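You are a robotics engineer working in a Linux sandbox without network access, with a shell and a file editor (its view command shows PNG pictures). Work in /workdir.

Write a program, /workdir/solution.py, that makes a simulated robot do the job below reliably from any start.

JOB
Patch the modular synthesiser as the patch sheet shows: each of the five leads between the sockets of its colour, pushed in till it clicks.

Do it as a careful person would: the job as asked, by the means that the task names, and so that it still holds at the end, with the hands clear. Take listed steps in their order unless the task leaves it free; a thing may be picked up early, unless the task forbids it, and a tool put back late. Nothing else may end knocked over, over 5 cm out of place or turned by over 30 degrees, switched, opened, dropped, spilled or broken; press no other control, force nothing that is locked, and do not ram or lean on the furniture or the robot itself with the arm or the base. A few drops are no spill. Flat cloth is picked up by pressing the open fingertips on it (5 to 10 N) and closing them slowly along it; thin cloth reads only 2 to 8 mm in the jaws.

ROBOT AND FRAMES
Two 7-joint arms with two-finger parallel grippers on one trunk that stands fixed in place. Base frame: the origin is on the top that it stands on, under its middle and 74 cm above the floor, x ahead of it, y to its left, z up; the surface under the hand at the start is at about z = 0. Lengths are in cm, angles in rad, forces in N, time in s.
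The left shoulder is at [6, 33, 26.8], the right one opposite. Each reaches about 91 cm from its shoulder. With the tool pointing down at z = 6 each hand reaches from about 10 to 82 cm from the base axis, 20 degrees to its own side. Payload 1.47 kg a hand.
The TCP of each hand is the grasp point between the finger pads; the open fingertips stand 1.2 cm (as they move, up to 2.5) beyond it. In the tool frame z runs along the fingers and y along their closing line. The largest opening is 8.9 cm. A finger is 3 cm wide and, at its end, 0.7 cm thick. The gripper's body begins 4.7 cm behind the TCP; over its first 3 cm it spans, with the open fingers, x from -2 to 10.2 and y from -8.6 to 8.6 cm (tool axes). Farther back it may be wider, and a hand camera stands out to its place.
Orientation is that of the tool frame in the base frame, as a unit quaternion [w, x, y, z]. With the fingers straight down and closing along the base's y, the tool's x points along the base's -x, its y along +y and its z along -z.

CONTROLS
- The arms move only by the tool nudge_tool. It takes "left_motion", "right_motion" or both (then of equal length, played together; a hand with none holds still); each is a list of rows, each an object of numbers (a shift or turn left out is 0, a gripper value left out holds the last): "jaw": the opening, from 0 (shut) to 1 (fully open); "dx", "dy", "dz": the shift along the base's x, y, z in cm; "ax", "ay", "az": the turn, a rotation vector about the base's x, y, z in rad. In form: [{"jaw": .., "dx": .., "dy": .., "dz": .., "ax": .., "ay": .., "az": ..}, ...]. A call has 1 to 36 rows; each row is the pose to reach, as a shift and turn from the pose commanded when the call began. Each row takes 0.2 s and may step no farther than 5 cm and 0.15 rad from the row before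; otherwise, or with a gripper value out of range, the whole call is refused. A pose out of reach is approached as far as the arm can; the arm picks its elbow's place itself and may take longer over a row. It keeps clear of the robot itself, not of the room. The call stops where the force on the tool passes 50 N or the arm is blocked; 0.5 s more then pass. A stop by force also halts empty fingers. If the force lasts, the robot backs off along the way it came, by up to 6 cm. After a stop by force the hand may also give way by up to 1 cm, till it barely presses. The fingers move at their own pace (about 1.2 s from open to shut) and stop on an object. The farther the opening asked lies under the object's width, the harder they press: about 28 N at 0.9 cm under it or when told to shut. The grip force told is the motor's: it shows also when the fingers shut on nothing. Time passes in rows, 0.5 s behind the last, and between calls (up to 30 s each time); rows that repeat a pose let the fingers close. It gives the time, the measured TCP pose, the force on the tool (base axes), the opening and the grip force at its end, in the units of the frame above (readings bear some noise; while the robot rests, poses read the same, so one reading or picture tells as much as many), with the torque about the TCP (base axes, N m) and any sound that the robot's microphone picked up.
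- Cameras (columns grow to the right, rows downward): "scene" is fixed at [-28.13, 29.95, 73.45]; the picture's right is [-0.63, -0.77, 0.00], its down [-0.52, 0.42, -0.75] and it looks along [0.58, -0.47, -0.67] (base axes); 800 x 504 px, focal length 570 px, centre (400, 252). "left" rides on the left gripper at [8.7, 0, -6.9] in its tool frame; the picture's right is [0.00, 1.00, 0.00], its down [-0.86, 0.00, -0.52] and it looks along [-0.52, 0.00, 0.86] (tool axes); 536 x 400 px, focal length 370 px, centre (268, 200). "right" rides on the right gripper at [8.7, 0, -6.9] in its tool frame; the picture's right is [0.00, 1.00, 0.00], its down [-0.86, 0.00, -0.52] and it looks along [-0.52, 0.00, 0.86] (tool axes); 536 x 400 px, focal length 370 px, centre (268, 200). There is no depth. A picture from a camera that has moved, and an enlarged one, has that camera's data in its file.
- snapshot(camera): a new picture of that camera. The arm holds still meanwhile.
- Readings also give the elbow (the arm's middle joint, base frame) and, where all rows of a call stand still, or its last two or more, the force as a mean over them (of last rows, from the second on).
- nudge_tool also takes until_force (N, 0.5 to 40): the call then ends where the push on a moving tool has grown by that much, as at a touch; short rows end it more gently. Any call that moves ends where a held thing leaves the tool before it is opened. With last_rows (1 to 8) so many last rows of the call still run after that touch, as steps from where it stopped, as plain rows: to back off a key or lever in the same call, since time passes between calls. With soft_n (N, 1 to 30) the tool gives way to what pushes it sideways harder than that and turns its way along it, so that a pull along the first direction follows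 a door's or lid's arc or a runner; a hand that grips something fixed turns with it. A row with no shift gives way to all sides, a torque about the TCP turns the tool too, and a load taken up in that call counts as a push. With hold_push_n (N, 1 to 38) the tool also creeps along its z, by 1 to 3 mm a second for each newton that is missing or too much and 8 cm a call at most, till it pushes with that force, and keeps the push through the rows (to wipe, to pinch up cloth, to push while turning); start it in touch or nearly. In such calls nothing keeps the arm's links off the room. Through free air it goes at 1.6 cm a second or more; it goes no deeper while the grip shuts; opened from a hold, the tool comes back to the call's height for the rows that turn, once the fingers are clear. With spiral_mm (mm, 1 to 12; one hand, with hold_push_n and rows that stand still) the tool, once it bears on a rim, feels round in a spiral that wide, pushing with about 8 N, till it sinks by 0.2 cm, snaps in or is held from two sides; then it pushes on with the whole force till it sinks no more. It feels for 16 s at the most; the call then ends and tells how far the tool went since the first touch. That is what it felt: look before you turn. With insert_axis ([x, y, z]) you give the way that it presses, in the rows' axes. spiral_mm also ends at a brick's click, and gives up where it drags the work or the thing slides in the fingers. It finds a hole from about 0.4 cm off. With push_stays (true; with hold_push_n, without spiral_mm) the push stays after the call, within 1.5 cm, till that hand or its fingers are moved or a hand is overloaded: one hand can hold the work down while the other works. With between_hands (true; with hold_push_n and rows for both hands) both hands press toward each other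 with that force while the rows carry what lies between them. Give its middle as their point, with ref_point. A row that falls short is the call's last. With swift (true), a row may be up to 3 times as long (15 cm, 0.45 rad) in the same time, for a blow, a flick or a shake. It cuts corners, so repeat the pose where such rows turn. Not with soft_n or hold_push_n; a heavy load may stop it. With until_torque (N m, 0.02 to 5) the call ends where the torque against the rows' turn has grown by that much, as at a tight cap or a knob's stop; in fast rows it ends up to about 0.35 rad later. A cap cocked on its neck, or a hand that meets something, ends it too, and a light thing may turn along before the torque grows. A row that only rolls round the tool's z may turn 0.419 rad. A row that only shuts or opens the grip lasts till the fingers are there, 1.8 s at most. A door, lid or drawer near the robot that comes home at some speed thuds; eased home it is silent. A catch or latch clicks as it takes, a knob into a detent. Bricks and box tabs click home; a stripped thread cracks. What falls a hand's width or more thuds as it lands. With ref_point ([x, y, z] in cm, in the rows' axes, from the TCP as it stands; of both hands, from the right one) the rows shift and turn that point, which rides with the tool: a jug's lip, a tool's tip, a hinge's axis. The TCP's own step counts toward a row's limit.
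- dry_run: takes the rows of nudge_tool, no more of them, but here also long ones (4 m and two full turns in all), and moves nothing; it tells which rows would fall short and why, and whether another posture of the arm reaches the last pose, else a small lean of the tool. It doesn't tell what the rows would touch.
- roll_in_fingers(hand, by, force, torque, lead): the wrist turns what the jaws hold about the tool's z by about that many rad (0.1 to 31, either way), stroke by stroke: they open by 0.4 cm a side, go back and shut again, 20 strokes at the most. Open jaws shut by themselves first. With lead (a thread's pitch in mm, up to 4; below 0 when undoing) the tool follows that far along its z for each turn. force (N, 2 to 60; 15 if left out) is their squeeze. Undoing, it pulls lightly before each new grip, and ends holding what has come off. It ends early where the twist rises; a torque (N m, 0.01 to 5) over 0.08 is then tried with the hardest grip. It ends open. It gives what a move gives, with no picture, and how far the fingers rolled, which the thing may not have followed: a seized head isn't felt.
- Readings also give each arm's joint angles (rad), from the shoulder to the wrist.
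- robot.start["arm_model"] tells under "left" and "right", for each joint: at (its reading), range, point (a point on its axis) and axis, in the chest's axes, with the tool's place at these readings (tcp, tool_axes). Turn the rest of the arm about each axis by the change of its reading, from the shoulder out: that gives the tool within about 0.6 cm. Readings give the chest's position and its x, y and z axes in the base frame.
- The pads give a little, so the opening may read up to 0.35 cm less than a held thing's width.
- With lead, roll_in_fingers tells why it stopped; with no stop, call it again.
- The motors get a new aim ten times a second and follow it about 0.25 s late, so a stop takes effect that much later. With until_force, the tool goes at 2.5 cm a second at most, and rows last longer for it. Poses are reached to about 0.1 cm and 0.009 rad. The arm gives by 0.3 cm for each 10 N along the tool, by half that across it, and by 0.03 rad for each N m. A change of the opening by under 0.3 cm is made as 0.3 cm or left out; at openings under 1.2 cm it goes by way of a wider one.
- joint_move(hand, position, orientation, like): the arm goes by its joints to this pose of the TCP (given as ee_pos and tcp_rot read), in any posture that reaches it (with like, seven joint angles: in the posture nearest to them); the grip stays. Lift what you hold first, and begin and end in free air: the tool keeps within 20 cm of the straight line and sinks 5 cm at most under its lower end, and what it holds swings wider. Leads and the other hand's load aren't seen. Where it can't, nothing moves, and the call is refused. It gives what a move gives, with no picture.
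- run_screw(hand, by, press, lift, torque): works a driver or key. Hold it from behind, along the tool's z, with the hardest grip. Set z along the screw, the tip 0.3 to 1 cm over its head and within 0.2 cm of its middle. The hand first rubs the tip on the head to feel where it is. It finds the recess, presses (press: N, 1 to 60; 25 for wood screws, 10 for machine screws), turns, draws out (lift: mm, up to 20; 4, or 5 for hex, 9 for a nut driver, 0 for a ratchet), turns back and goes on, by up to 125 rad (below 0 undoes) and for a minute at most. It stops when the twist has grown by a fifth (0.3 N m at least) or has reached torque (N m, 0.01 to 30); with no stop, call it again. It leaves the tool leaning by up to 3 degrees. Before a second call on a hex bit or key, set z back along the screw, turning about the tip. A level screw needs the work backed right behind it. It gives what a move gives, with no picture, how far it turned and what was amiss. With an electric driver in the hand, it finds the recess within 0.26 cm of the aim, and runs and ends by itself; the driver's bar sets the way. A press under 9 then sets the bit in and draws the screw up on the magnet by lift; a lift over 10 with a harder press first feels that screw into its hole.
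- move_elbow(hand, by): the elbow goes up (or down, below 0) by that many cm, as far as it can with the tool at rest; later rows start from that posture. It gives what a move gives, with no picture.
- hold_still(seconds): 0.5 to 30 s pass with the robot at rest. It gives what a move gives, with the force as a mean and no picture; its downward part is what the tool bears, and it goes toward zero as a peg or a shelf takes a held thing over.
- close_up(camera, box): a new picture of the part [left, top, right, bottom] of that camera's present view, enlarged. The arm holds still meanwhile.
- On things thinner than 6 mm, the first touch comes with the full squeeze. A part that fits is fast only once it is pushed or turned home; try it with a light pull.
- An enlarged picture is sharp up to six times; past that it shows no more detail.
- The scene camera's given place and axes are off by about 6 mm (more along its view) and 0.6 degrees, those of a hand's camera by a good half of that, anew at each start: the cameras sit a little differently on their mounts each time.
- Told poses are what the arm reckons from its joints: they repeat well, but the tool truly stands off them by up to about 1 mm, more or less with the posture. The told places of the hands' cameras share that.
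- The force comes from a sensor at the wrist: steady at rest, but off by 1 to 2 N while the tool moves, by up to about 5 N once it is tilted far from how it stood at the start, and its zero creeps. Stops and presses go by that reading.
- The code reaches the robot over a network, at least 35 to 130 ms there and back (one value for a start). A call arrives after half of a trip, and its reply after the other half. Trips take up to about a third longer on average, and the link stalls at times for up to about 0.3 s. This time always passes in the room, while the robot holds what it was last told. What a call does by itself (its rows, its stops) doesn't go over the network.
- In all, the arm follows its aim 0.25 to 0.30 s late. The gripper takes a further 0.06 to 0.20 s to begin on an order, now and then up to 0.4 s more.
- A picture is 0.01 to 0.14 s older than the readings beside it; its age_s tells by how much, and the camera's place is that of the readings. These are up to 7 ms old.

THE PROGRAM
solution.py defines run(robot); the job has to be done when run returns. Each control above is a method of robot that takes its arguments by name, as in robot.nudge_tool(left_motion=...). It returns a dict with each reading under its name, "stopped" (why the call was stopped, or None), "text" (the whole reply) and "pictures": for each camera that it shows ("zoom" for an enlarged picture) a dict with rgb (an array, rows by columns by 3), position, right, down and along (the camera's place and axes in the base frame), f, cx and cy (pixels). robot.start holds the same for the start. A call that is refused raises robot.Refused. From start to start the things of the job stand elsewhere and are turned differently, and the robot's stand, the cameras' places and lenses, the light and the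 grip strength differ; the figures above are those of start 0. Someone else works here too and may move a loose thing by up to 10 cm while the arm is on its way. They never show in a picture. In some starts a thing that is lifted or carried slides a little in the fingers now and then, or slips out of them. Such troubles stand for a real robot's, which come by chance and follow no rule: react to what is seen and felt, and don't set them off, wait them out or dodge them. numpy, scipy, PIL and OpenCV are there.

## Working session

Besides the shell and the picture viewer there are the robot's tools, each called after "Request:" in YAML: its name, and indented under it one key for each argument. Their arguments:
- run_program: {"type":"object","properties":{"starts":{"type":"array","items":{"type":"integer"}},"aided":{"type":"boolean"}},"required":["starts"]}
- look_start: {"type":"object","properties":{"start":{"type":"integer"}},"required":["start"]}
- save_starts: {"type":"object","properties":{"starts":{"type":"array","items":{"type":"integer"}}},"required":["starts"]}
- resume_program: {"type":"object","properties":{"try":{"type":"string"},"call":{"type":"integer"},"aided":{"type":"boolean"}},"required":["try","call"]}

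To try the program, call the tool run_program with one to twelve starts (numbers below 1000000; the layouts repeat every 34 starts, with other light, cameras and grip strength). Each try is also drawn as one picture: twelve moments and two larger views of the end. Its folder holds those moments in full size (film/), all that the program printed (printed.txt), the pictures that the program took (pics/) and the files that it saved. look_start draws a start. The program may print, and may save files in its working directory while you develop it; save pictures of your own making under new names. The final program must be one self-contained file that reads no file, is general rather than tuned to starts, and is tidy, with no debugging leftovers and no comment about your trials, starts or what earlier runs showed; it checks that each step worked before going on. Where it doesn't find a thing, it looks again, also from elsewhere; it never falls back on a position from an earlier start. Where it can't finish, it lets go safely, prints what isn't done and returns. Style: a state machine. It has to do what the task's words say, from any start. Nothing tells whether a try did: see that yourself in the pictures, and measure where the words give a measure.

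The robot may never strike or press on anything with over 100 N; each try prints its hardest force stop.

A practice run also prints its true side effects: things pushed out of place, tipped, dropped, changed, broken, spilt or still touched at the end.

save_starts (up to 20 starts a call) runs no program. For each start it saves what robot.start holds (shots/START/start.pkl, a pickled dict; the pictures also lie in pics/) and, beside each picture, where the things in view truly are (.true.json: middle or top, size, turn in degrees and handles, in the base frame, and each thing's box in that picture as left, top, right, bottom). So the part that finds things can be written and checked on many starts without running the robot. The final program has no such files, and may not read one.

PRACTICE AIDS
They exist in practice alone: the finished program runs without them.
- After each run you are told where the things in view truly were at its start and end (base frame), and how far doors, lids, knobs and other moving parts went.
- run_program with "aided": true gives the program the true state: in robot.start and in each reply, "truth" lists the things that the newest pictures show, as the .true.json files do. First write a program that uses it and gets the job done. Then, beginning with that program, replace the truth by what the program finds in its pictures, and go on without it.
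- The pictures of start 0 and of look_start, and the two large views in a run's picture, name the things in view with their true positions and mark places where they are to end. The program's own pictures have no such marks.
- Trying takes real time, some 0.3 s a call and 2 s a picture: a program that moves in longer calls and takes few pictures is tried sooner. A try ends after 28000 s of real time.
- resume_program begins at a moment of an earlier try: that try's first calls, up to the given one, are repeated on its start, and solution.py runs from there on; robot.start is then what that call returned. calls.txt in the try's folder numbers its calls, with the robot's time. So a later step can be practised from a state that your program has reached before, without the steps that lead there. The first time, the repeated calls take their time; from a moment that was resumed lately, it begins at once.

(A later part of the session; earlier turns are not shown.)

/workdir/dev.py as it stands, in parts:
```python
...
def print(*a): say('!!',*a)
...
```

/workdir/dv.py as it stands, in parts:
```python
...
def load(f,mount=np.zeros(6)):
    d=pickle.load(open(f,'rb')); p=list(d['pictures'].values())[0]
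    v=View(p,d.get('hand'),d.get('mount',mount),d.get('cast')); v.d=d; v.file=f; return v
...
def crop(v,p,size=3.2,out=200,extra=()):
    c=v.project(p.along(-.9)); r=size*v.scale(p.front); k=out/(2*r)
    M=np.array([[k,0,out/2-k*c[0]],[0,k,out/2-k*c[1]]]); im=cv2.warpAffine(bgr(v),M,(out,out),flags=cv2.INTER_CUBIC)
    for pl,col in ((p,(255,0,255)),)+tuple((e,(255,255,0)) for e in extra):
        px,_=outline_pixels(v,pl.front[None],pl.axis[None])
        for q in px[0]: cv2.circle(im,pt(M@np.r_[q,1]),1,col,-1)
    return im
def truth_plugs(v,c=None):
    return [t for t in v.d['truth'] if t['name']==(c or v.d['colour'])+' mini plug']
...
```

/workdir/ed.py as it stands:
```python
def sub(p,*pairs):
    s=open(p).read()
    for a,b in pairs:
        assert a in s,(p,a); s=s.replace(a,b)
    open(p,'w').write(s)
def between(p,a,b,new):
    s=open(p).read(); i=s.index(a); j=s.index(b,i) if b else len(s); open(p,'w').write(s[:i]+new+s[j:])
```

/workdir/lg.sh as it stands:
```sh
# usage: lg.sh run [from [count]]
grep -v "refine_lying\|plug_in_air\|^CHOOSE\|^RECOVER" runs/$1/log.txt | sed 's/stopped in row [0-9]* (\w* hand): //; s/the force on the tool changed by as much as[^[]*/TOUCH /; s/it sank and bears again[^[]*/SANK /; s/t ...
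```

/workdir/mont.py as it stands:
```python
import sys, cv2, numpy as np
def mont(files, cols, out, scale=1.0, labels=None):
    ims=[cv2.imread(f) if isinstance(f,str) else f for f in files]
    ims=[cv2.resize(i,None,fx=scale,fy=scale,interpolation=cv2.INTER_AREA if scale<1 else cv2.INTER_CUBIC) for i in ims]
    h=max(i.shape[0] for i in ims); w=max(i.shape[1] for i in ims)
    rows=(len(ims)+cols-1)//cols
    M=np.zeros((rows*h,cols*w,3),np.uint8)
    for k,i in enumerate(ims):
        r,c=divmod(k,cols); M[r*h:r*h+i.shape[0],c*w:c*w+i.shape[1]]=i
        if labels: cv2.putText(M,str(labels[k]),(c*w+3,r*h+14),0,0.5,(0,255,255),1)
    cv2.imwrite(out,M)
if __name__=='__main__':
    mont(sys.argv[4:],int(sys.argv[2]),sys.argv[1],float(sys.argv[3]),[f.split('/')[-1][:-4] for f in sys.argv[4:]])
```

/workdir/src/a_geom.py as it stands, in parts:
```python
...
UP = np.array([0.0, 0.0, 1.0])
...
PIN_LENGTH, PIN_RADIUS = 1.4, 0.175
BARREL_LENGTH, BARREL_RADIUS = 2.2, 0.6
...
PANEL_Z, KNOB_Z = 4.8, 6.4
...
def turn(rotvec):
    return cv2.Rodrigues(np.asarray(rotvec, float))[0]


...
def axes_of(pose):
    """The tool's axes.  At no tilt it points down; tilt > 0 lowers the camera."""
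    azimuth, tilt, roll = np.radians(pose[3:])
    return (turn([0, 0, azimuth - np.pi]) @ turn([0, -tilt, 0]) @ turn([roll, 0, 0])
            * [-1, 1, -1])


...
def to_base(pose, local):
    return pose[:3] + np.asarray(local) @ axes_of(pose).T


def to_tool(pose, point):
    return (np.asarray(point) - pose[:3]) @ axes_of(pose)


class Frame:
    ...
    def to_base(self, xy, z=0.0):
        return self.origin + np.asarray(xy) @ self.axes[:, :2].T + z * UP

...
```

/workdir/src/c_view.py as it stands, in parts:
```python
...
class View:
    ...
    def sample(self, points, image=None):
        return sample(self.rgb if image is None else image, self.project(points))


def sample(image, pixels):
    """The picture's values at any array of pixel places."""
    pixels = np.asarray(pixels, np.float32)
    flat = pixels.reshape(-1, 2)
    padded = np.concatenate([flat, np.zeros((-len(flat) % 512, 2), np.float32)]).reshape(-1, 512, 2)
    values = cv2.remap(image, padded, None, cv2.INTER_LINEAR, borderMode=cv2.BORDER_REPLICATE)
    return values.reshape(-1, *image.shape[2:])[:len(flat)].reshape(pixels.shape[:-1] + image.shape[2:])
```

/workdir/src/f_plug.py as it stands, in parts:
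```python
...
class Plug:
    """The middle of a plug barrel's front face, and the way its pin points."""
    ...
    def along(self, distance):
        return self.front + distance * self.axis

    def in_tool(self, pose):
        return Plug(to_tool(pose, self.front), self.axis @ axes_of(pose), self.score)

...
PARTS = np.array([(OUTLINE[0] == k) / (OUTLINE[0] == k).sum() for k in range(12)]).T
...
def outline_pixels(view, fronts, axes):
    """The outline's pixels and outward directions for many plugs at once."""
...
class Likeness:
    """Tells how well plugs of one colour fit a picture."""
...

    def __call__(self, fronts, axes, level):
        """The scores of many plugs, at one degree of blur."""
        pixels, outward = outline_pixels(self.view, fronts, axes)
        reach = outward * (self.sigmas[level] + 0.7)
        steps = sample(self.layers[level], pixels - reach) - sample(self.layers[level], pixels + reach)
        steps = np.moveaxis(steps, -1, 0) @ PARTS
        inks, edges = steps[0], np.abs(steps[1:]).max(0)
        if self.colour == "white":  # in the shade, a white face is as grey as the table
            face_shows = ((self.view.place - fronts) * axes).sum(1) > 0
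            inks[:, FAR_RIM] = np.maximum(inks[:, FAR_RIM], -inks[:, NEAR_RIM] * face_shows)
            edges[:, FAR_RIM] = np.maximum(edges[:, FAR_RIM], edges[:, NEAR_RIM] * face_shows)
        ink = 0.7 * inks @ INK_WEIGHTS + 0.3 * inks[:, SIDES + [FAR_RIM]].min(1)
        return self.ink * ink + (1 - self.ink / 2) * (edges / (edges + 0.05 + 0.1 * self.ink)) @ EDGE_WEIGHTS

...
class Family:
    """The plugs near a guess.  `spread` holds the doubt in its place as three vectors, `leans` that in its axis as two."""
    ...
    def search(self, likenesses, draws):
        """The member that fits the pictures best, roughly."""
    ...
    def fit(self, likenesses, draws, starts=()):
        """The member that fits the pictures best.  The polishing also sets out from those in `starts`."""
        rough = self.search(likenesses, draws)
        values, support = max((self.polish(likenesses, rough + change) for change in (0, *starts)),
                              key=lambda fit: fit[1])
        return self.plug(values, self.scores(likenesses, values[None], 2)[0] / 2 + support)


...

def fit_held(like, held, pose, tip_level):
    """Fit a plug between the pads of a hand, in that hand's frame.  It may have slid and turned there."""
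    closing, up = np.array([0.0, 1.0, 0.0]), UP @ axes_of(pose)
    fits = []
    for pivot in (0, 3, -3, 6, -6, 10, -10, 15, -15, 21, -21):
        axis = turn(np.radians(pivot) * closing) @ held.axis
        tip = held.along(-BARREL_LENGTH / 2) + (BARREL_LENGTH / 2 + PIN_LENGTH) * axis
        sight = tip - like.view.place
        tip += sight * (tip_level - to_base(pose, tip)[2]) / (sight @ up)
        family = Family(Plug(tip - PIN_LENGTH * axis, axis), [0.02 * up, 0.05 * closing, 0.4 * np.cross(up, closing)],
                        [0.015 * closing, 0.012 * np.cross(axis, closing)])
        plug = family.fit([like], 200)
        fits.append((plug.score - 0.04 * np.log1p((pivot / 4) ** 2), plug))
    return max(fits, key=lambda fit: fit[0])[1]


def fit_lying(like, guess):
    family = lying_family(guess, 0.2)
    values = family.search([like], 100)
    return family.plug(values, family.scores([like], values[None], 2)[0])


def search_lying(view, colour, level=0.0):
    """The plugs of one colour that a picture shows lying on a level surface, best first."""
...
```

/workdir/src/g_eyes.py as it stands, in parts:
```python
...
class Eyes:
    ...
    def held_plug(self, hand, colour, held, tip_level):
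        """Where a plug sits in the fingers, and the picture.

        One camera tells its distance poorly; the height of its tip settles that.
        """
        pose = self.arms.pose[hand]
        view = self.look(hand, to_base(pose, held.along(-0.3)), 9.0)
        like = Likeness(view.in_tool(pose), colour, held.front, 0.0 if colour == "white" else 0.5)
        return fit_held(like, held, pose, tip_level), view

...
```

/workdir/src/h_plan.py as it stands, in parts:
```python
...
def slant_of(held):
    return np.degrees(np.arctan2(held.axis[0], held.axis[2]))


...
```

```bash
cd /workdir && for s in 21 19; do echo == $s; bash lg.sh 022_start$s 3 50 | grep -v "^   #.*\[\] \[(" ; done; nproc
```

```text
== 21
PICK #47 t=83 real=109 red right (0, 0)
CATCH #59 t=116 real=148 red right 
INSERT_FIRST #75 t=138 real=176 red right 
   #82 held_plug 0.95 [-0.52 -0.02  3.9 ] [ 0.36 -0.01  0.93] err [-0.13  0.05  0.01] tilt 3/1
!! INSERT_FIRST: the red plug does not click in
INSERT_FIRST #98 t=226 real=362 red right 
   #105 held_plug 0.83 [0.14 0.01 2.78] [0.25 0.01 0.97] err [-0.1   0.08  0.02] tilt 0/0
!! INSERT_FIRST: the red plug does not click in
INSERT_FIRST #123 t=317 real=606 red right 
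   #130 held_plug 0.83 [ 0.16 -0.    2.79] [ 0.26 -0.    0.97] err [-0.09  0.05 -0.04] tilt 0/1
!! INSERT_FIRST: the red plug does not click in
CATCH #152 t=417 real=843 red right 
   #153 stopped (right hand): the held thing left the tool; the commanded pose is n ['heard: thud'] []
!! CATCH: stopped (right hand): the held thing left the tool; the commanded pose is now the measured one
SEARCH #161 t=429 real=862 red right 
   [ 25.37 -10.79   0.  ] -7.546865966897109 {('red', 'green')} {'red': [([38.0, 4.0],)], 'yellow': [([30.0, 13.0],), ([30.0, 17.0],)], 'green': [([24
!! CHOOSE: the red lead is out of reach
SEARCH #190 t=475 real=929 red right 
   [ 25.38 -10.78   0.  ] -7.538188453971586 {('red', 'green')} {'red': [([38.0, 4.0],)], 'yellow': [([30.0, 13.0],), ([30.0, 17.0],)], 'green': [([24
!! CHOOSE: the red lead is out of reach
END 0 {} 516.0 984.6051642894745
== 19
PICK #45 t=81 real=97 red right (0, 0)
CATCH #58 t=115 real=133 red right 
INSERT_FIRST #73 t=140 real=163 red right 
   #80 held_plug 0.86 [-0.66 -0.03  4.19] [0.41 0.   0.91] err [-0.06  0.01  0.03] tilt 0/1
!! INSERT_FIRST: the red plug does not click in
INSERT_FIRST #96 t=237 real=362 red right 
   #103 held_plug 0.73 [ 0.22 -0.01  2.82] [ 0.26 -0.    0.97] err [ 0.03  0.04 -0.01] tilt 0/1
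!! INSERT_FIRST: the red plug does not click in
INSERT_FIRST #122 t=326 real=581 red right 
   #129 held_plug 0.72 [ 0.16 -0.04  3.01] [ 0.26 -0.    0.97] err [ 0.06  0.   -0.07] tilt 0/0
!! INSERT_FIRST: the red plug does not click in
CATCH #147 t=418 real=787 red right 
   #148 stopped (right hand): the held thing left the tool; the commanded pose is n ['heard: thud'] []
!! CATCH: stopped (right hand): the held thing left the tool; the commanded pose is now the measured one
SEARCH #156 t=432 real=803 red right 
   [22.89  9.69  0.  ] -6.731767886587193 set() {'red': [([14.0, 17.0],)], 'yellow': [([18.0, 31.0],), ([19.0, 35.0],)], 'green': [([11.0, -19.0],), (
!! CHOOSE: the red lead is out of reach
SEARCH #187 t=484 real=873 red right 
   [22.93  9.67  0.  ] -6.674269313904185 set() {'red': [([14.0, 17.0],)], 'yellow': [([19.0, 35.0],), ([18.0, 31.0],)], 'green': [([11.0, -19.0],), (
!! CHOOSE: the red lead is out of reach
END 0 {} 527.0 927.8808922767639
2
```

```bash
cd /workdir && cat > t31.py <<'E'
from dv import *
import types
m=sys.modules['solmod']=types.ModuleType('solmod')
for k,v in list(globals().items()):
    if isinstance(v,type): setattr(m,k,v)
def job(f): return pickle.load(open(f,'rb'))[0]
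def cases(pattern):
    for D in sorted(glob.glob(pattern)):
        L=open(D+'/log.txt').read().split('\n')
        for i,l in enumerate(L):
            if l.startswith('INSERT'):
                n=int(l.split()[1][1:]); seg=[]
                for x in L[i+1:]:
                    if not x.startswith('  '): break
                    seg.append(x)
                k=[i for i,x in enumerate(seg) if 'held_plug' in x]
                if not k: continue
                k=k[0]; j=job(D+'/job%03d.pk'%n); v=load(glob.glob(D+'/v%03d_*'%int(seg[k].split()[0][1:]))[0])
                z=float(re.search(r"\[\('\w+', \[\S+ \S+ (\S+)\]",seg[k-1]).group(1)); pose=v.d['pose'][v.d['hand']]
                yield D[5:8]+'s'+D.split('start')[1]+'#%d'%n,j,v,pose,PANEL_Z+pose[2]-z
def truth(v,pose):
    t=min(truth_plugs(v),key=lambda t:np.linalg.norm(t['centre']-to_base(pose,(0,0,2.4))))
    return to_tool(pose,t['centre']),t['tilt']
PIV=(-15,-10,-6,-3,0,3,6,10,15)
def curve(like,held,pose,tip_level):
    closing, up = np.array([0.0, 1.0, 0.0]), UP @ axes_of(pose); fits=[]
    for pivot in PIV:
        axis = turn(np.radians(pivot) * closing) @ held.axis
        tip = held.along(-BARREL_LENGTH / 2) + (BARREL_LENGTH / 2 + PIN_LENGTH) * axis
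        sight = tip - like.view.place
        tip += sight * (tip_level - to_base(pose, tip)[2]) / (sight @ up)
        family = Family(Plug(tip - PIN_LENGTH * axis, axis), [0.02 * up, 0.05 * closing, 0.4 * np.cross(up, closing)],
                        [0.015 * closing, 0.012 * np.cross(axis, closing)])
        fits.append(family.fit([like], 200))
    return fits
if __name__=='__main__':
  for tag,j,v,pose,lev in cases(sys.argv[1]):
    like=Likeness(v.in_tool(pose),j.colour,j.held.front,0 if j.colour=='white' else .5)
    F=curve(like,j.held,pose,lev); c,t=truth(v,pose); s=np.array([f.score for f in F])
    print('%-12s'%tag,j.colour[0],'true %d'%t,'dc',(c-j.held.along(-.9))[::2],'%.2f'%s[4],(100*(s-s[4])).round().astype(int),'dtip %.2f'%((F[4].along(1.4)-j.held.along(1.4))@np.cross(UP@axes_of(pose),[0,1,0])),'ex',np.array([(f.along(-.9)-c)[0] for f in F])[[2,4,6]])
E
python t31.py 'runs/022*'
```

```text
022s0#91     r true 1 dc [-0.2   0.34] 0.85 [-19 -20 -12 -11   0  -6 -11 -15 -19] dtip -0.34 ex [-0.05 -0.04 -0.06]
022s0#115    r true 1 dc [0.03 0.  ] 0.77 [-9 -5 -2 -2  0  1  1  1 -6] dtip 0.01 ex [ 0.   -0.02 -0.04]
022s0#144    r true 0 dc [-0.08  0.03] 0.81 [-15 -13  -9  -6   0  -4  -7  -5 -15] dtip -0.01 ex [0.08 0.07 0.1 ]
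022s0#167    r true 0 dc [0.01 0.01] 0.80 [-14  -9  -9 -11   0 -10  -5  -2 -11] dtip -0.03 ex [-0.   -0.03 -0.06]
022s0#195    r true 1 dc [0.   0.01] 0.77 [-13  -8  -7  -7   0  -6  -4  -8  -8] dtip 0.03 ex [0.04 0.04 0.04]
022s0#238    y true 0 dc [ 0.02 -0.09] 0.83 [-11 -15 -11 -10   0 -12 -14 -14 -19] dtip 0.01 ex [-0.05 -0.03 -0.02]
022s0#264    y true 0 dc [-0.02  0.01] 0.77 [-14  -6  -5  -4   0  -4  -7  -6 -10] dtip 0.03 ex [0.06 0.05 0.02]
022s0#289    y true 0 dc [0.01 0.01] 0.80 [-16  -9  -5  -3   0  -8 -12  -9 -10] dtip 0.02 ex [ 0.02  0.02 -0.01]
022s1#89     r true 1 dc [0.09 0.07] 0.90 [-18 -19 -15 -14   0  -5 -12 -18 -20] dtip -0.11 ex [-0.17 -0.15 -0.16]
022s1#118    r true 1 dc [-0.04 -0.19] 0.76 [-11 -12  -8  -3   0  -7  -6 -11  -9] dtip 0.17 ex [0.18 0.15 0.14]
022s1#144    r true 0 dc [-0.18 -0.12] 0.79 [-18 -15  -9 -16   0  -6  -9  -4  -8] dtip 0.01 ex [0.17 0.15 0.2 ]
022s1#166    r true 0 dc [-0.11  0.03] 0.76 [-15 -13  -9  -5   0  -3  -7  -6  -4] dtip 0.02 ex [0.16 0.14 0.11]
022s1#191    r true 0 dc [-0.1   0.03] 0.79 [-12  -7 -11  -8   0  -5  -5  -4  -8] dtip 0.02 ex [0.12 0.13 0.1 ]
022s1#216    r true 1 dc [-0.01  0.04] 0.83 [-21 -12  -7  -5   0  -8  -7  -6  -5] dtip 0.04 ex [0.06 0.05 0.03]
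022s1#241    r true 0 dc [-0.15  0.03] 0.76 [-17 -12  -8  -7   0  -2  -5  -4  -9] dtip -0.02 ex [0.15 0.13 0.1 ]
022s10#91    r true 1 dc [-0.19  0.21] 0.80 [-18  -8  -5  -5   0 -21  -6 -12 -10] dtip -0.41 ex [-0.15 -0.15 -0.15]
022s10#121   r true 0 dc [-0.04  0.06] 0.72 [-13  -9  -7  -6   0   1  -3   1  -5] dtip -0.08 ex [ 0.02 -0.03 -0.06]
022s10#144   r true 2 dc [ 0.02 -0.01] 0.59 [-1 -3  2  4  0  5 12 15  6] dtip 0.05 ex [-0.03  0.03 -0.05]
022s10#171   r true 3 dc [ 0.07 -0.02] 0.67 [-11 -11  -6  -2   0   7   8   3   1] dtip 0.09 ex [ 0.01  0.   -0.03]
022s10#219   w true 1 dc [-0.27  0.24] 0.70 [ 2  9  3 -3  0 -2 -3 -3  0] dtip 0.19 ex [0.36 0.49 0.4 ]
022s10#241   w true 0 dc [0.17 0.03] 0.79 [-4 -3 -1  0  0 -1 -1  0 -7] dtip 0.38 ex [0.12 0.21 0.25]
022s10#267   w true 1 dc [ 0.09 -0.02] 0.81 [ -8 -10  -4  -4   0  -5   6 -10  -2] dtip 0.19 ex [ 0.3   0.09 -0.12]
022s10#299   w true 1 dc [0.1  0.07] 0.65 [15  6  9  5  0  0  6  9 12] dtip 0.20 ex [-0.06  0.13  0.21]
022s14#75    r true 2 dc [-0.18  0.16] 0.85 [-12 -10 -11  -3   0   8  -4  -9 -11] dtip -0.16 ex [0.03 0.05 0.04]
022s14#104   r true 0 dc [ 0.06 -0.07] 0.80 [-12  -5 -10  -7   0  -8  -6  -7  -6] dtip 0.11 ex [0.02 0.03 0.  ]
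022s14#127   r true 1 dc [0.1 0.1] 0.80 [-16  -4  -2   1   0  -6  -5  -3  -9] dtip 0.05 ex [ 0.03  0.   -0.01]
022s14#238   y true 0 dc [-0.35  0.37] 0.87 [-17 -10  -7  -9   0  -3 -10 -16 -16] dtip -0.47 ex [ 0.01  0.01 -0.  ]
022s14#272   y true 1 dc [0.07 0.09] 0.70 [-14  -5 -11  -6   0  -4  -6  -5  -9] dtip 0.01 ex [-0.02 -0.02 -0.05]
022s14#294   y true 2 dc [ 0.15 -0.01] 0.58 [-2  1 10 14  0 -1 10  7  7] dtip 0.11 ex [ 0.02 -0.05 -0.03]
022s19#73    r true 1 dc [-0.54  0.65] 0.86 [-16 -16  -9  -7   0  -7 -14 -19 -20] dtip -0.82 ex [-0.07 -0.06 -0.07]
022s19#96    r true 1 dc [0.   0.01] 0.73 [-6 -9 -4 -3  0 -6 -8 -1 -7] dtip 0.03 ex [0.04 0.03 0.  ]
022s19#122   r true 0 dc [-0.05  0.03] 0.72 [ -8  -6  -4  -4   0  -4  -6  -2 -10] dtip 0.02 ex [0.07 0.06 0.02]
022s21#75    r true 1 dc [-0.28  0.43] 0.91 [-17 -14  -7   4   0 -11 -12 -12 -15] dtip -0.56 ex [-0.14 -0.13 -0.12]
022s21#98    r true 0 dc [ 0.16 -0.02] 0.83 [-20 -14 -12 -10   0  -5  -8  -4 -13] dtip 0.05 ex [-0.09 -0.1  -0.06]
022s21#123   r true 1 dc [ 0.16 -0.01] 0.83 [-14 -17 -11  -5   0  -9  -5  -8  -8] dtip 0.08 ex [-0.07 -0.09 -0.05]
```

```bash
cd /workdir && cat > t32.py <<'E'
from t31 import *
ims=[]
for tag,j,v,pose,lev in cases('runs/022_start10'):
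    if j.colour!='white': continue
    vt=v.in_tool(pose); like=Likeness(vt,j.colour,j.held.front,0)
    F=curve(like,j.held,pose,lev); c,t=truth(v,pose); T=Plug(c+.9*j.held.axis,j.held.axis)
    ims.append(crop(vt,F[4],2.9,440,[T]))
im=np.hstack(ims); cv2.imwrite('tmp/a.png',(255*(im/255.)**.7).astype(np.uint8))
E
python t32.py
```

```text
(no output)
```

View /workdir/tmp/a.png

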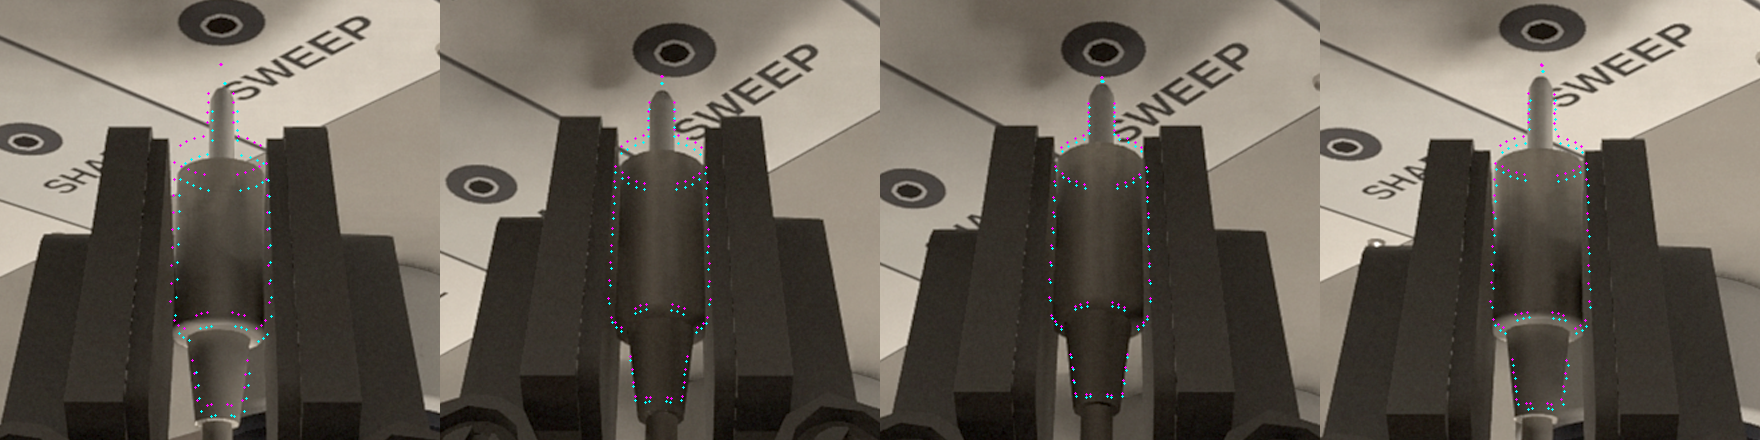

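```bash
cd /workdir && sed -i 's/fits.append(family.fit(\[like\], 200))/fits.append(family.fit([like], 200, np.outer((-1,-.66,-.33,.33,.66,1),(0,0,1,0,0))))/' t31.py && time python t31.py 'runs/022_start1[04]' && python t32.py
```

```text
022s10#91    r true 1 dc [-0.19  0.21] 0.80 [-17  -9  -4  -1   0   2  -2  -1  -8] dtip -0.41 ex [-0.16 -0.15 -0.29]
022s10#121   r true 0 dc [-0.04  0.06] 0.72 [-13  -9  -7 -10   0   0  -3   0 -12] dtip -0.08 ex [ 0.02 -0.03 -0.07]
022s10#144   r true 2 dc [ 0.02 -0.01] 0.59 [ 1  3 -2 -2  0 14 12 16  1] dtip 0.29 ex [-0.29  0.26 -0.05]
022s10#171   r true 3 dc [ 0.07 -0.02] 0.58 [-1  2  1  4  0 16 17 12  5] dtip -0.33 ex [-0.33 -0.4  -0.03]
022s10#219   w true 1 dc [-0.27  0.24] 0.64 [ 9  3 15 16  0 15 10 15 14] dtip -0.15 ex [-0.1   0.18  0.1 ]
022s10#241   w true 0 dc [0.17 0.03] 0.92 [-28 -13 -10  -9   0  -5 -11  -6 -13] dtip 0.03 ex [-0.12 -0.14 -0.17]
022s10#267   w true 1 dc [ 0.09 -0.02] 0.89 [-12 -12  -7  -7   0  -1  -3  -9  -4] dtip 0.01 ex [-0.07 -0.09 -0.12]
022s10#299   w true 1 dc [0.1  0.07] 0.83 [-3 -3 -7 -7  0  1 -6 -8 -6] dtip -0.19 ex [-0.2  -0.23 -0.1 ]
022s14#75    r true 2 dc [-0.18  0.16] 0.82 [-8 -7 -9  0  0 11 -1 -9 -7] dtip -0.24 ex [-0.12 -0.01  0.04]
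022s14#104   r true 0 dc [ 0.06 -0.07] 0.80 [-11  -5  -8 -14   0  -8  -5  -7 -12] dtip 0.11 ex [0.18 0.03 0.  ]
022s14#127   r true 1 dc [0.1 0.1] 0.80 [-17  -4  -3   1   0  -6  -9  -4  -9] dtip 0.05 ex [ 0.03  0.   -0.23]
022s14#238   y true 0 dc [-0.35  0.37] 0.88 [-17 -11  -8  -8   0  -4 -10 -17 -15] dtip -0.48 ex [-0.02  0.   -0.01]
022s14#272   y true 1 dc [0.07 0.09] 0.70 [-18  -4 -11  -6   0  -3  -6  -5  -9] dtip 0.01 ex [-0.02 -0.02 -0.05]
022s14#294   y true 2 dc [ 0.15 -0.01] 0.60 [-5 -1  9 13  0 -1  8  6  5] dtip 0.24 ex [ 0.02  0.08 -0.03]
real	0m14.381s
user	0m14.513s
sys	0m0.068s
```

View /workdir/tmp/a.png

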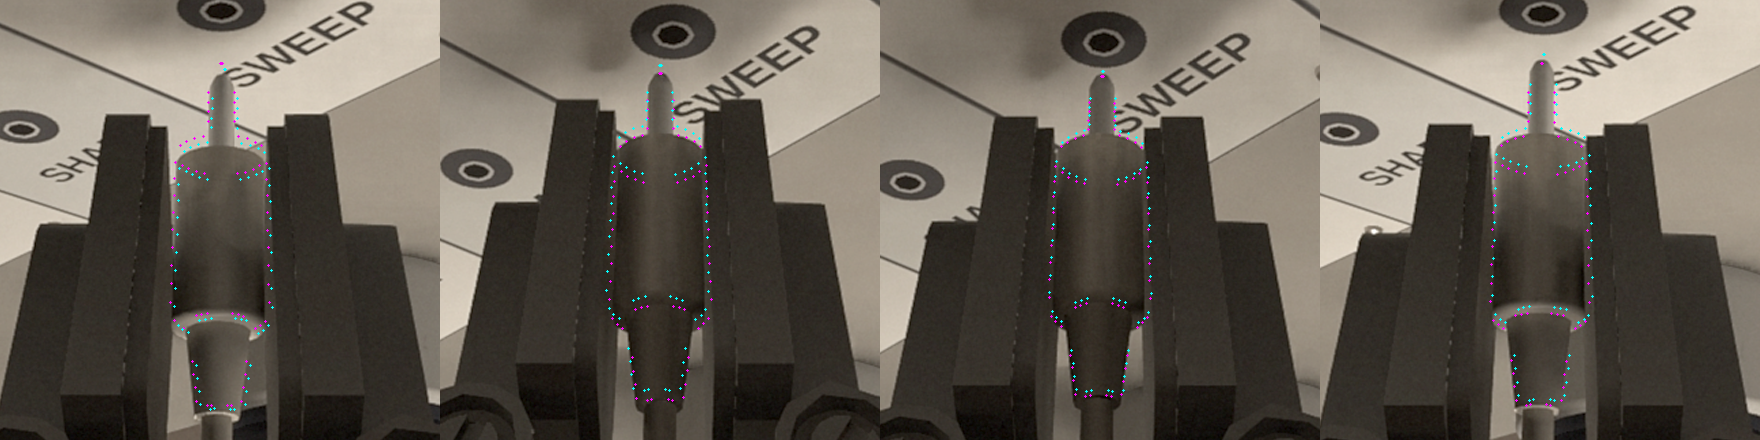

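```bash
cd /workdir && cat > t33.py <<'E'
from t31 import *
def steps_of(like,fronts,axes,level=2):
    pixels, outward = outline_pixels(like.view, fronts, axes)
    reach = outward * (like.sigmas[level] + 0.7)
    steps = sample(like.layers[level], pixels - reach) - sample(like.layers[level], pixels + reach)
    steps = np.moveaxis(steps, -1, 0) @ PARTS
    return np.abs(steps[1:]).max(0)
def scan(like,held,pose,tip_level,W,k):
    closing, up = np.array([0.0, 1.0, 0.0]), UP @ axes_of(pose); ahead=np.cross(closing,up)
    tip=held.along(PIN_LENGTH); sight=tip-like.view.place; tip=tip+sight*(tip_level-to_base(pose,tip)[2])/(sight@up)
    ys=np.arange(-.2,.21,.02); e=steps_of(like,tip-1.4*held.axis+ys[:,None]*closing,np.tile(held.axis,(len(ys),1)))
    y=ys[((e/(e+.2))[:,:6]@[1,.5,1,1,.5,1]).argmax()]
    S=np.arange(-1,1.01,.02); P=np.arange(-21,22,1.5); sc=np.zeros((len(P),len(S)))
    for i,p in enumerate(P):
        axis=turn(np.radians(p)*closing)@held.axis
        e=steps_of(like,tip+y*closing+S[:,None]*ahead-1.4*axis,np.tile(axis,(len(S),1)))
        sc[i]=(e/(e+k))@W/W.sum()
    def plug(i,j):
        axis=turn(np.radians(P[i])*closing)@held.axis
        return Plug(tip+y*closing+S[j]*ahead-1.4*axis,axis,sc[i,j])
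    return P,S,sc,plug
if __name__=='__main__':
  W=np.array([.3,.3,.3,.3,.3,.3,1.5,0,.6,1,.5,.7]); ims=[]; hm=[]
  for tag,j,v,pose,lev in cases(sys.argv[1]):
    vt=v.in_tool(pose); like=Likeness(vt,j.colour,j.held.front,0); c,t=truth(v,pose)
    P,S,sc,plug=scan(like,j.held,pose,lev,W,.12)
    a=np.unravel_index(sc.argmax(),sc.shape); b=np.unravel_index((sc-.03*np.log1p((P[:,None]/4)**2)).argmax(),sc.shape); p=plug(*b)
    print('%-12s'%tag,j.colour[0],'true %d'%t,'free %.1f %.2f'%(P[a[0]],sc[a]),'pen %.1f %.2f s %.2f'%(P[b[0]],sc[b],S[b[1]]),'err',p.along(-.9)-c,'at0 %.2f'%sc[14].max())
    if j.colour=='white' or t>1: ims.append(crop(vt,p,2.9,300)); hm.append(cv2.resize(cv2.applyColorMap((255*np.clip((sc-sc.max()+.25)/.25,0,1)).astype(np.uint8),2),(300,150),interpolation=0))
  im=np.hstack(ims[:6]); cv2.imwrite('tmp/a.png',np.vstack([(255*(im/255.)**.7).astype(np.uint8),np.hstack(hm[:6])]))
E
python t33.py 'runs/022*'
```

```text
022s0#91     r true 1 free 0.0 0.83 pen 0.0 0.83 s 0.02 err [-0.02 -0.12 -0.05] at0 0.83
022s0#115    r true 1 free 9.0 0.77 pen 0.0 0.75 s 0.00 err [-0.02  0.02 -0.  ] at0 0.75
022s0#144    r true 0 free 1.5 0.71 pen 1.5 0.71 s 0.00 err [ 0.03 -0.02 -0.02] at0 0.68
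022s0#167    r true 0 free 0.0 0.74 pen 0.0 0.74 s 0.00 err [-0.01 -0.02  0.  ] at0 0.74
022s0#195    r true 1 free -1.5 0.72 pen 0.0 0.72 s -0.08 err [ 0.06  0.08 -0.  ] at0 0.72
022s0#238    y true 0 free -1.5 0.73 pen 0.0 0.73 s 0.08 err [-0.02  0.03  0.02] at0 0.73
022s0#264    y true 0 free 1.5 0.71 pen 1.5 0.71 s -0.08 err [0.02 0.01 0.02] at0 0.70
022s0#289    y true 0 free 0.0 0.75 pen 0.0 0.75 s -0.08 err [ 0.03 -0.04  0.02] at0 0.75
022s1#89     r true 1 free 0.0 0.83 pen 0.0 0.83 s -0.12 err [-0.12 -0.05  0.09] at0 0.83
022s1#118    r true 1 free 3.0 0.70 pen 0.0 0.69 s 0.06 err [ 0.15 -0.04 -0.02] at0 0.69
022s1#144    r true 0 free 12.0 0.69 pen 0.0 0.67 s 0.14 err [ 0.17  0.02 -0.02] at0 0.67
022s1#166    r true 0 free 9.0 0.72 pen 0.0 0.68 s -0.06 err [ 0.17 -0.03 -0.05] at0 0.68
022s1#191    r true 0 free 9.0 0.71 pen 0.0 0.69 s -0.12 err [ 0.17 -0.   -0.  ] at0 0.69
022s1#216    r true 1 free 10.5 0.72 pen 1.5 0.71 s -0.08 err [ 0.01 -0.03 -0.01] at0 0.70
022s1#241    r true 0 free 7.5 0.71 pen 1.5 0.70 s -0.04 err [ 0.13 -0.06 -0.02] at0 0.68
022s10#91    r true 1 free 1.5 0.82 pen 1.5 0.82 s 0.14 err [-0.13 -0.13  0.07] at0 0.82
022s10#121   r true 0 free 9.0 0.69 pen 0.0 0.68 s 0.00 err [-0.    0.07  0.  ] at0 0.68
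022s10#144   r true 2 free 9.0 0.75 pen 7.5 0.75 s -0.30 err [-0.02  0.06  0.04] at0 0.64
022s10#171   r true 3 free 6.0 0.72 pen 4.5 0.71 s -0.22 err [-0.    0.01 -0.02] at0 0.60
022s10#219   w true 1 free 3.0 0.76 pen 0.0 0.76 s 0.28 err [-0.09 -0.03  0.03] at0 0.76
022s10#241   w true 0 free 0.0 0.70 pen 0.0 0.70 s -0.06 err [-0.14  0.04 -0.01] at0 0.70
022s10#267   w true 1 free 0.0 0.73 pen 0.0 0.73 s -0.02 err [-0.06 -0.03  0.01] at0 0.73
022s10#299   w true 1 free 1.5 0.75 pen 1.5 0.75 s -0.10 err [-0.21 -0.02  0.12] at0 0.75
022s14#75    r true 2 free 1.5 0.83 pen 1.5 0.83 s -0.02 err [ 0.06  0.04 -0.03] at0 0.80
022s14#104   r true 0 free 0.0 0.75 pen 0.0 0.75 s -0.04 err [ 0.04  0.01 -0.03] at0 0.75
022s14#127   r true 1 free -1.5 0.73 pen -1.5 0.73 s -0.22 err [ 0.04 -0.08  0.01] at0 0.72
022s14#238   y true 0 free 0.0 0.83 pen 0.0 0.83 s 0.08 err [-0.01  0.08  0.07] at0 0.83
022s14#272   y true 1 free -10.5 0.66 pen -1.5 0.64 s -0.04 err [-0.05 -0.1  -0.01] at0 0.63
022s14#294   y true 2 free -1.5 0.69 pen -1.5 0.69 s -0.08 err [-0.02 -0.1  -0.02] at0 0.67
022s19#73    r true 1 free 0.0 0.80 pen 0.0 0.80 s 0.14 err [-0.04  0.04  0.03] at0 0.80
022s19#96    r true 1 free 0.0 0.74 pen 0.0 0.74 s -0.06 err [ 0.04  0.07 -0.01] at0 0.74
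022s19#122   r true 0 free 0.0 0.73 pen 0.0 0.73 s 0.04 err [ 0.04 -0.04 -0.06] at0 0.73
022s21#75    r true 1 free -3.0 0.83 pen -1.5 0.83 s 0.16 err [-0.07  0.02 -0.02] at0 0.79
022s21#98    r true 0 free 0.0 0.78 pen 0.0 0.78 s -0.10 err [-0.07  0.06  0.01] at0 0.78
022s21#123   r true 1 free -1.5 0.79 pen -1.5 0.79 s 0.00 err [-0.07  0.03 -0.04] at0 0.78
```

View /workdir/tmp/a.png

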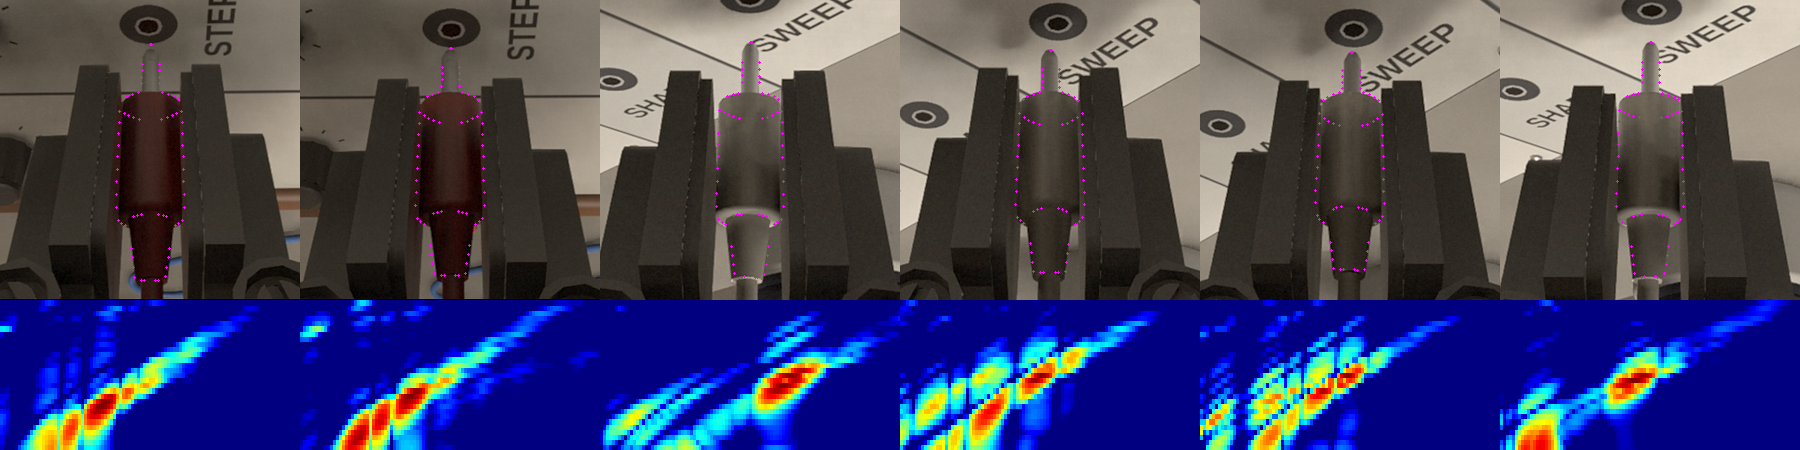

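```bash
cd /workdir && cat > e.py <<'E'
from ed import *
sub('src/f_plug.py',('''    def __call__(self, fronts, axes, level):
        """The scores of many plugs, at one degree of blur."""
        pixels, outward = outline_pixels(self.view, fronts, axes)
        reach = outward * (self.sigmas[level] + 0.7)
        steps = sample(self.layers[level], pixels - reach) - sample(self.layers[level], pixels + reach)
        steps = np.moveaxis(steps, -1, 0) @ PARTS
        inks, edges = steps[0], np.abs(steps[1:]).max(0)
''','''    def steps(self, fronts, axes, level):
        """The steps in ink and in brightness across each part of many plugs' outlines."""
        pixels, outward = outline_pixels(self.view, fronts, axes)
        reach = outward * (self.sigmas[level] + 0.7)
        steps = sample(self.layers[level], pixels - reach) - sample(self.layers[level], pixels + reach)
        steps = np.moveaxis(steps, -1, 0) @ PARTS
        return steps[0], np.abs(steps[1:]).max(0)

    def __call__(self, fronts, axes, level):
        """The scores of many plugs, at one degree of blur."""
        inks, edges = self.steps(fronts, axes, level)
'''),('''/ 6.7
''','''/ 6.7
HELD_WEIGHTS = np.array([0.3, 0.3, 0.3, 0.3, 0.3, 0.3, 1.5, 0.0, 0.6, 1.0, 0.5, 0.7]) / 6.1
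'''))
between('src/f_plug.py','def fit_held','def fit_lying','''def fit_held(like, held, pose, tip_level):
    """Fit a plug between the pads of a hand, in that hand's frame.  It may have slid and turned there."""
    closing, up = np.array([0.0, 1.0, 0.0]), UP @ axes_of(pose)
    tip = held.along(PIN_LENGTH)
    sight = tip - like.view.place
    tip += sight * (tip_level - to_base(pose, tip)[2]) / (sight @ up)

    def best(options):
        slide, aside, pivot = np.array(list(options)).T[..., None]
        axes = Rotation.from_rotvec(np.radians(pivot) * closing).apply(held.axis)
        fronts = tip + slide * np.cross(closing, up) + aside * closing - PIN_LENGTH * axes
        edges = like.steps(fronts, axes, 2)[1]
        scores = edges / (edges + 0.12) @ HELD_WEIGHTS
        i = (scores - 0.04 * np.log1p((pivot[:, 0] / 4) ** 2)).argmax()
        return Plug(fronts[i], axes[i], scores[i]), slide[i, 0], aside[i, 0], pivot[i, 0]

    slides, asides, pivots = np.arange(-1, 1.01, 0.02), np.arange(-0.2, 0.21, 0.01), np.arange(-30, 31, 1.5)
    aside = best(itertools.product(slides[::2], asides[::3], [0]))[2]
    _, slide, _, pivot = best(itertools.product(slides, [aside], pivots))
    return best(itertools.product([slide], asides, [pivot]))[0]


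''')
sub('src/g_eyes.py',('''        like = Likeness(view.in_tool(pose), colour, held.front, 0.0 if colour == "white" else 0.5)
        return fit_held(like, held, pose, tip_level), view''','''        return fit_held(Likeness(view.in_tool(pose), colour, held.front), held, pose, tip_level), view'''))
E
python e.py; cat > t34.py <<'E'
from t31 import *
for tag,j,v,pose,lev in cases(sys.argv[1]):
    t0=time.time(); like=Likeness(v.in_tool(pose),j.colour,j.held.front); c,t=truth(v,pose); p=fit_held(like,j.held,pose,lev)
    print('%-12s'%tag,j.colour[0],'true %d'%t,'piv %.1f %.2f'%(slant_of(p)-slant_of(j.held),p.score),'err',p.along(-.9)-c,'%.2f'%(time.time()-t0))
E
python t34.py 'runs/022*' | awk 'NR%2==0 || / w /'
```

```text
022s0#115    r true 1 piv 0.0 0.74 err [-0.    0.02 -0.01] 0.09
022s0#167    r true 0 piv 0.0 0.74 err [-0.01 -0.02  0.  ] 0.09
022s0#238    y true 0 piv 0.0 0.73 err [-0.02  0.03  0.02] 0.09
022s0#289    y true 0 piv 0.0 0.75 err [ 0.03 -0.04  0.02] 0.08
022s1#118    r true 1 piv 0.0 0.69 err [ 0.13 -0.03 -0.01] 0.09
022s1#166    r true 0 piv 0.0 0.69 err [ 0.15 -0.06 -0.04] 0.09
022s1#216    r true 1 piv 1.5 0.71 err [ 0.03 -0.02 -0.02] 0.08
022s10#91    r true 1 piv 1.5 0.82 err [-0.13 -0.13  0.07] 0.09
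022s10#144   r true 2 piv 7.5 0.75 err [-0.02  0.06  0.04] 0.09
022s10#219   w true 1 piv 0.0 0.77 err [-0.09 -0.04  0.03] 0.08
022s10#241   w true 0 piv 0.0 0.70 err [-0.14  0.05 -0.01] 0.09
022s10#267   w true 1 piv 0.0 0.73 err [-0.06 -0.03  0.01] 0.08
022s10#299   w true 1 piv 1.5 0.76 err [-0.21 -0.05  0.12] 0.09
022s14#75    r true 2 piv 1.5 0.83 err [ 0.06  0.05 -0.03] 0.09
022s14#127   r true 1 piv 0.0 0.72 err [ 0.   -0.1   0.02] 0.08
022s14#272   y true 1 piv 0.0 0.63 err [-0.03 -0.11 -0.01] 0.09
022s19#73    r true 1 piv 0.0 0.80 err [-0.04  0.03  0.03] 0.08
022s19#122   r true 0 piv 0.0 0.75 err [ 0.06  0.02 -0.07] 0.09
022s21#98    r true 0 piv 0.0 0.79 err [-0.07  0.11  0.01] 0.09
```

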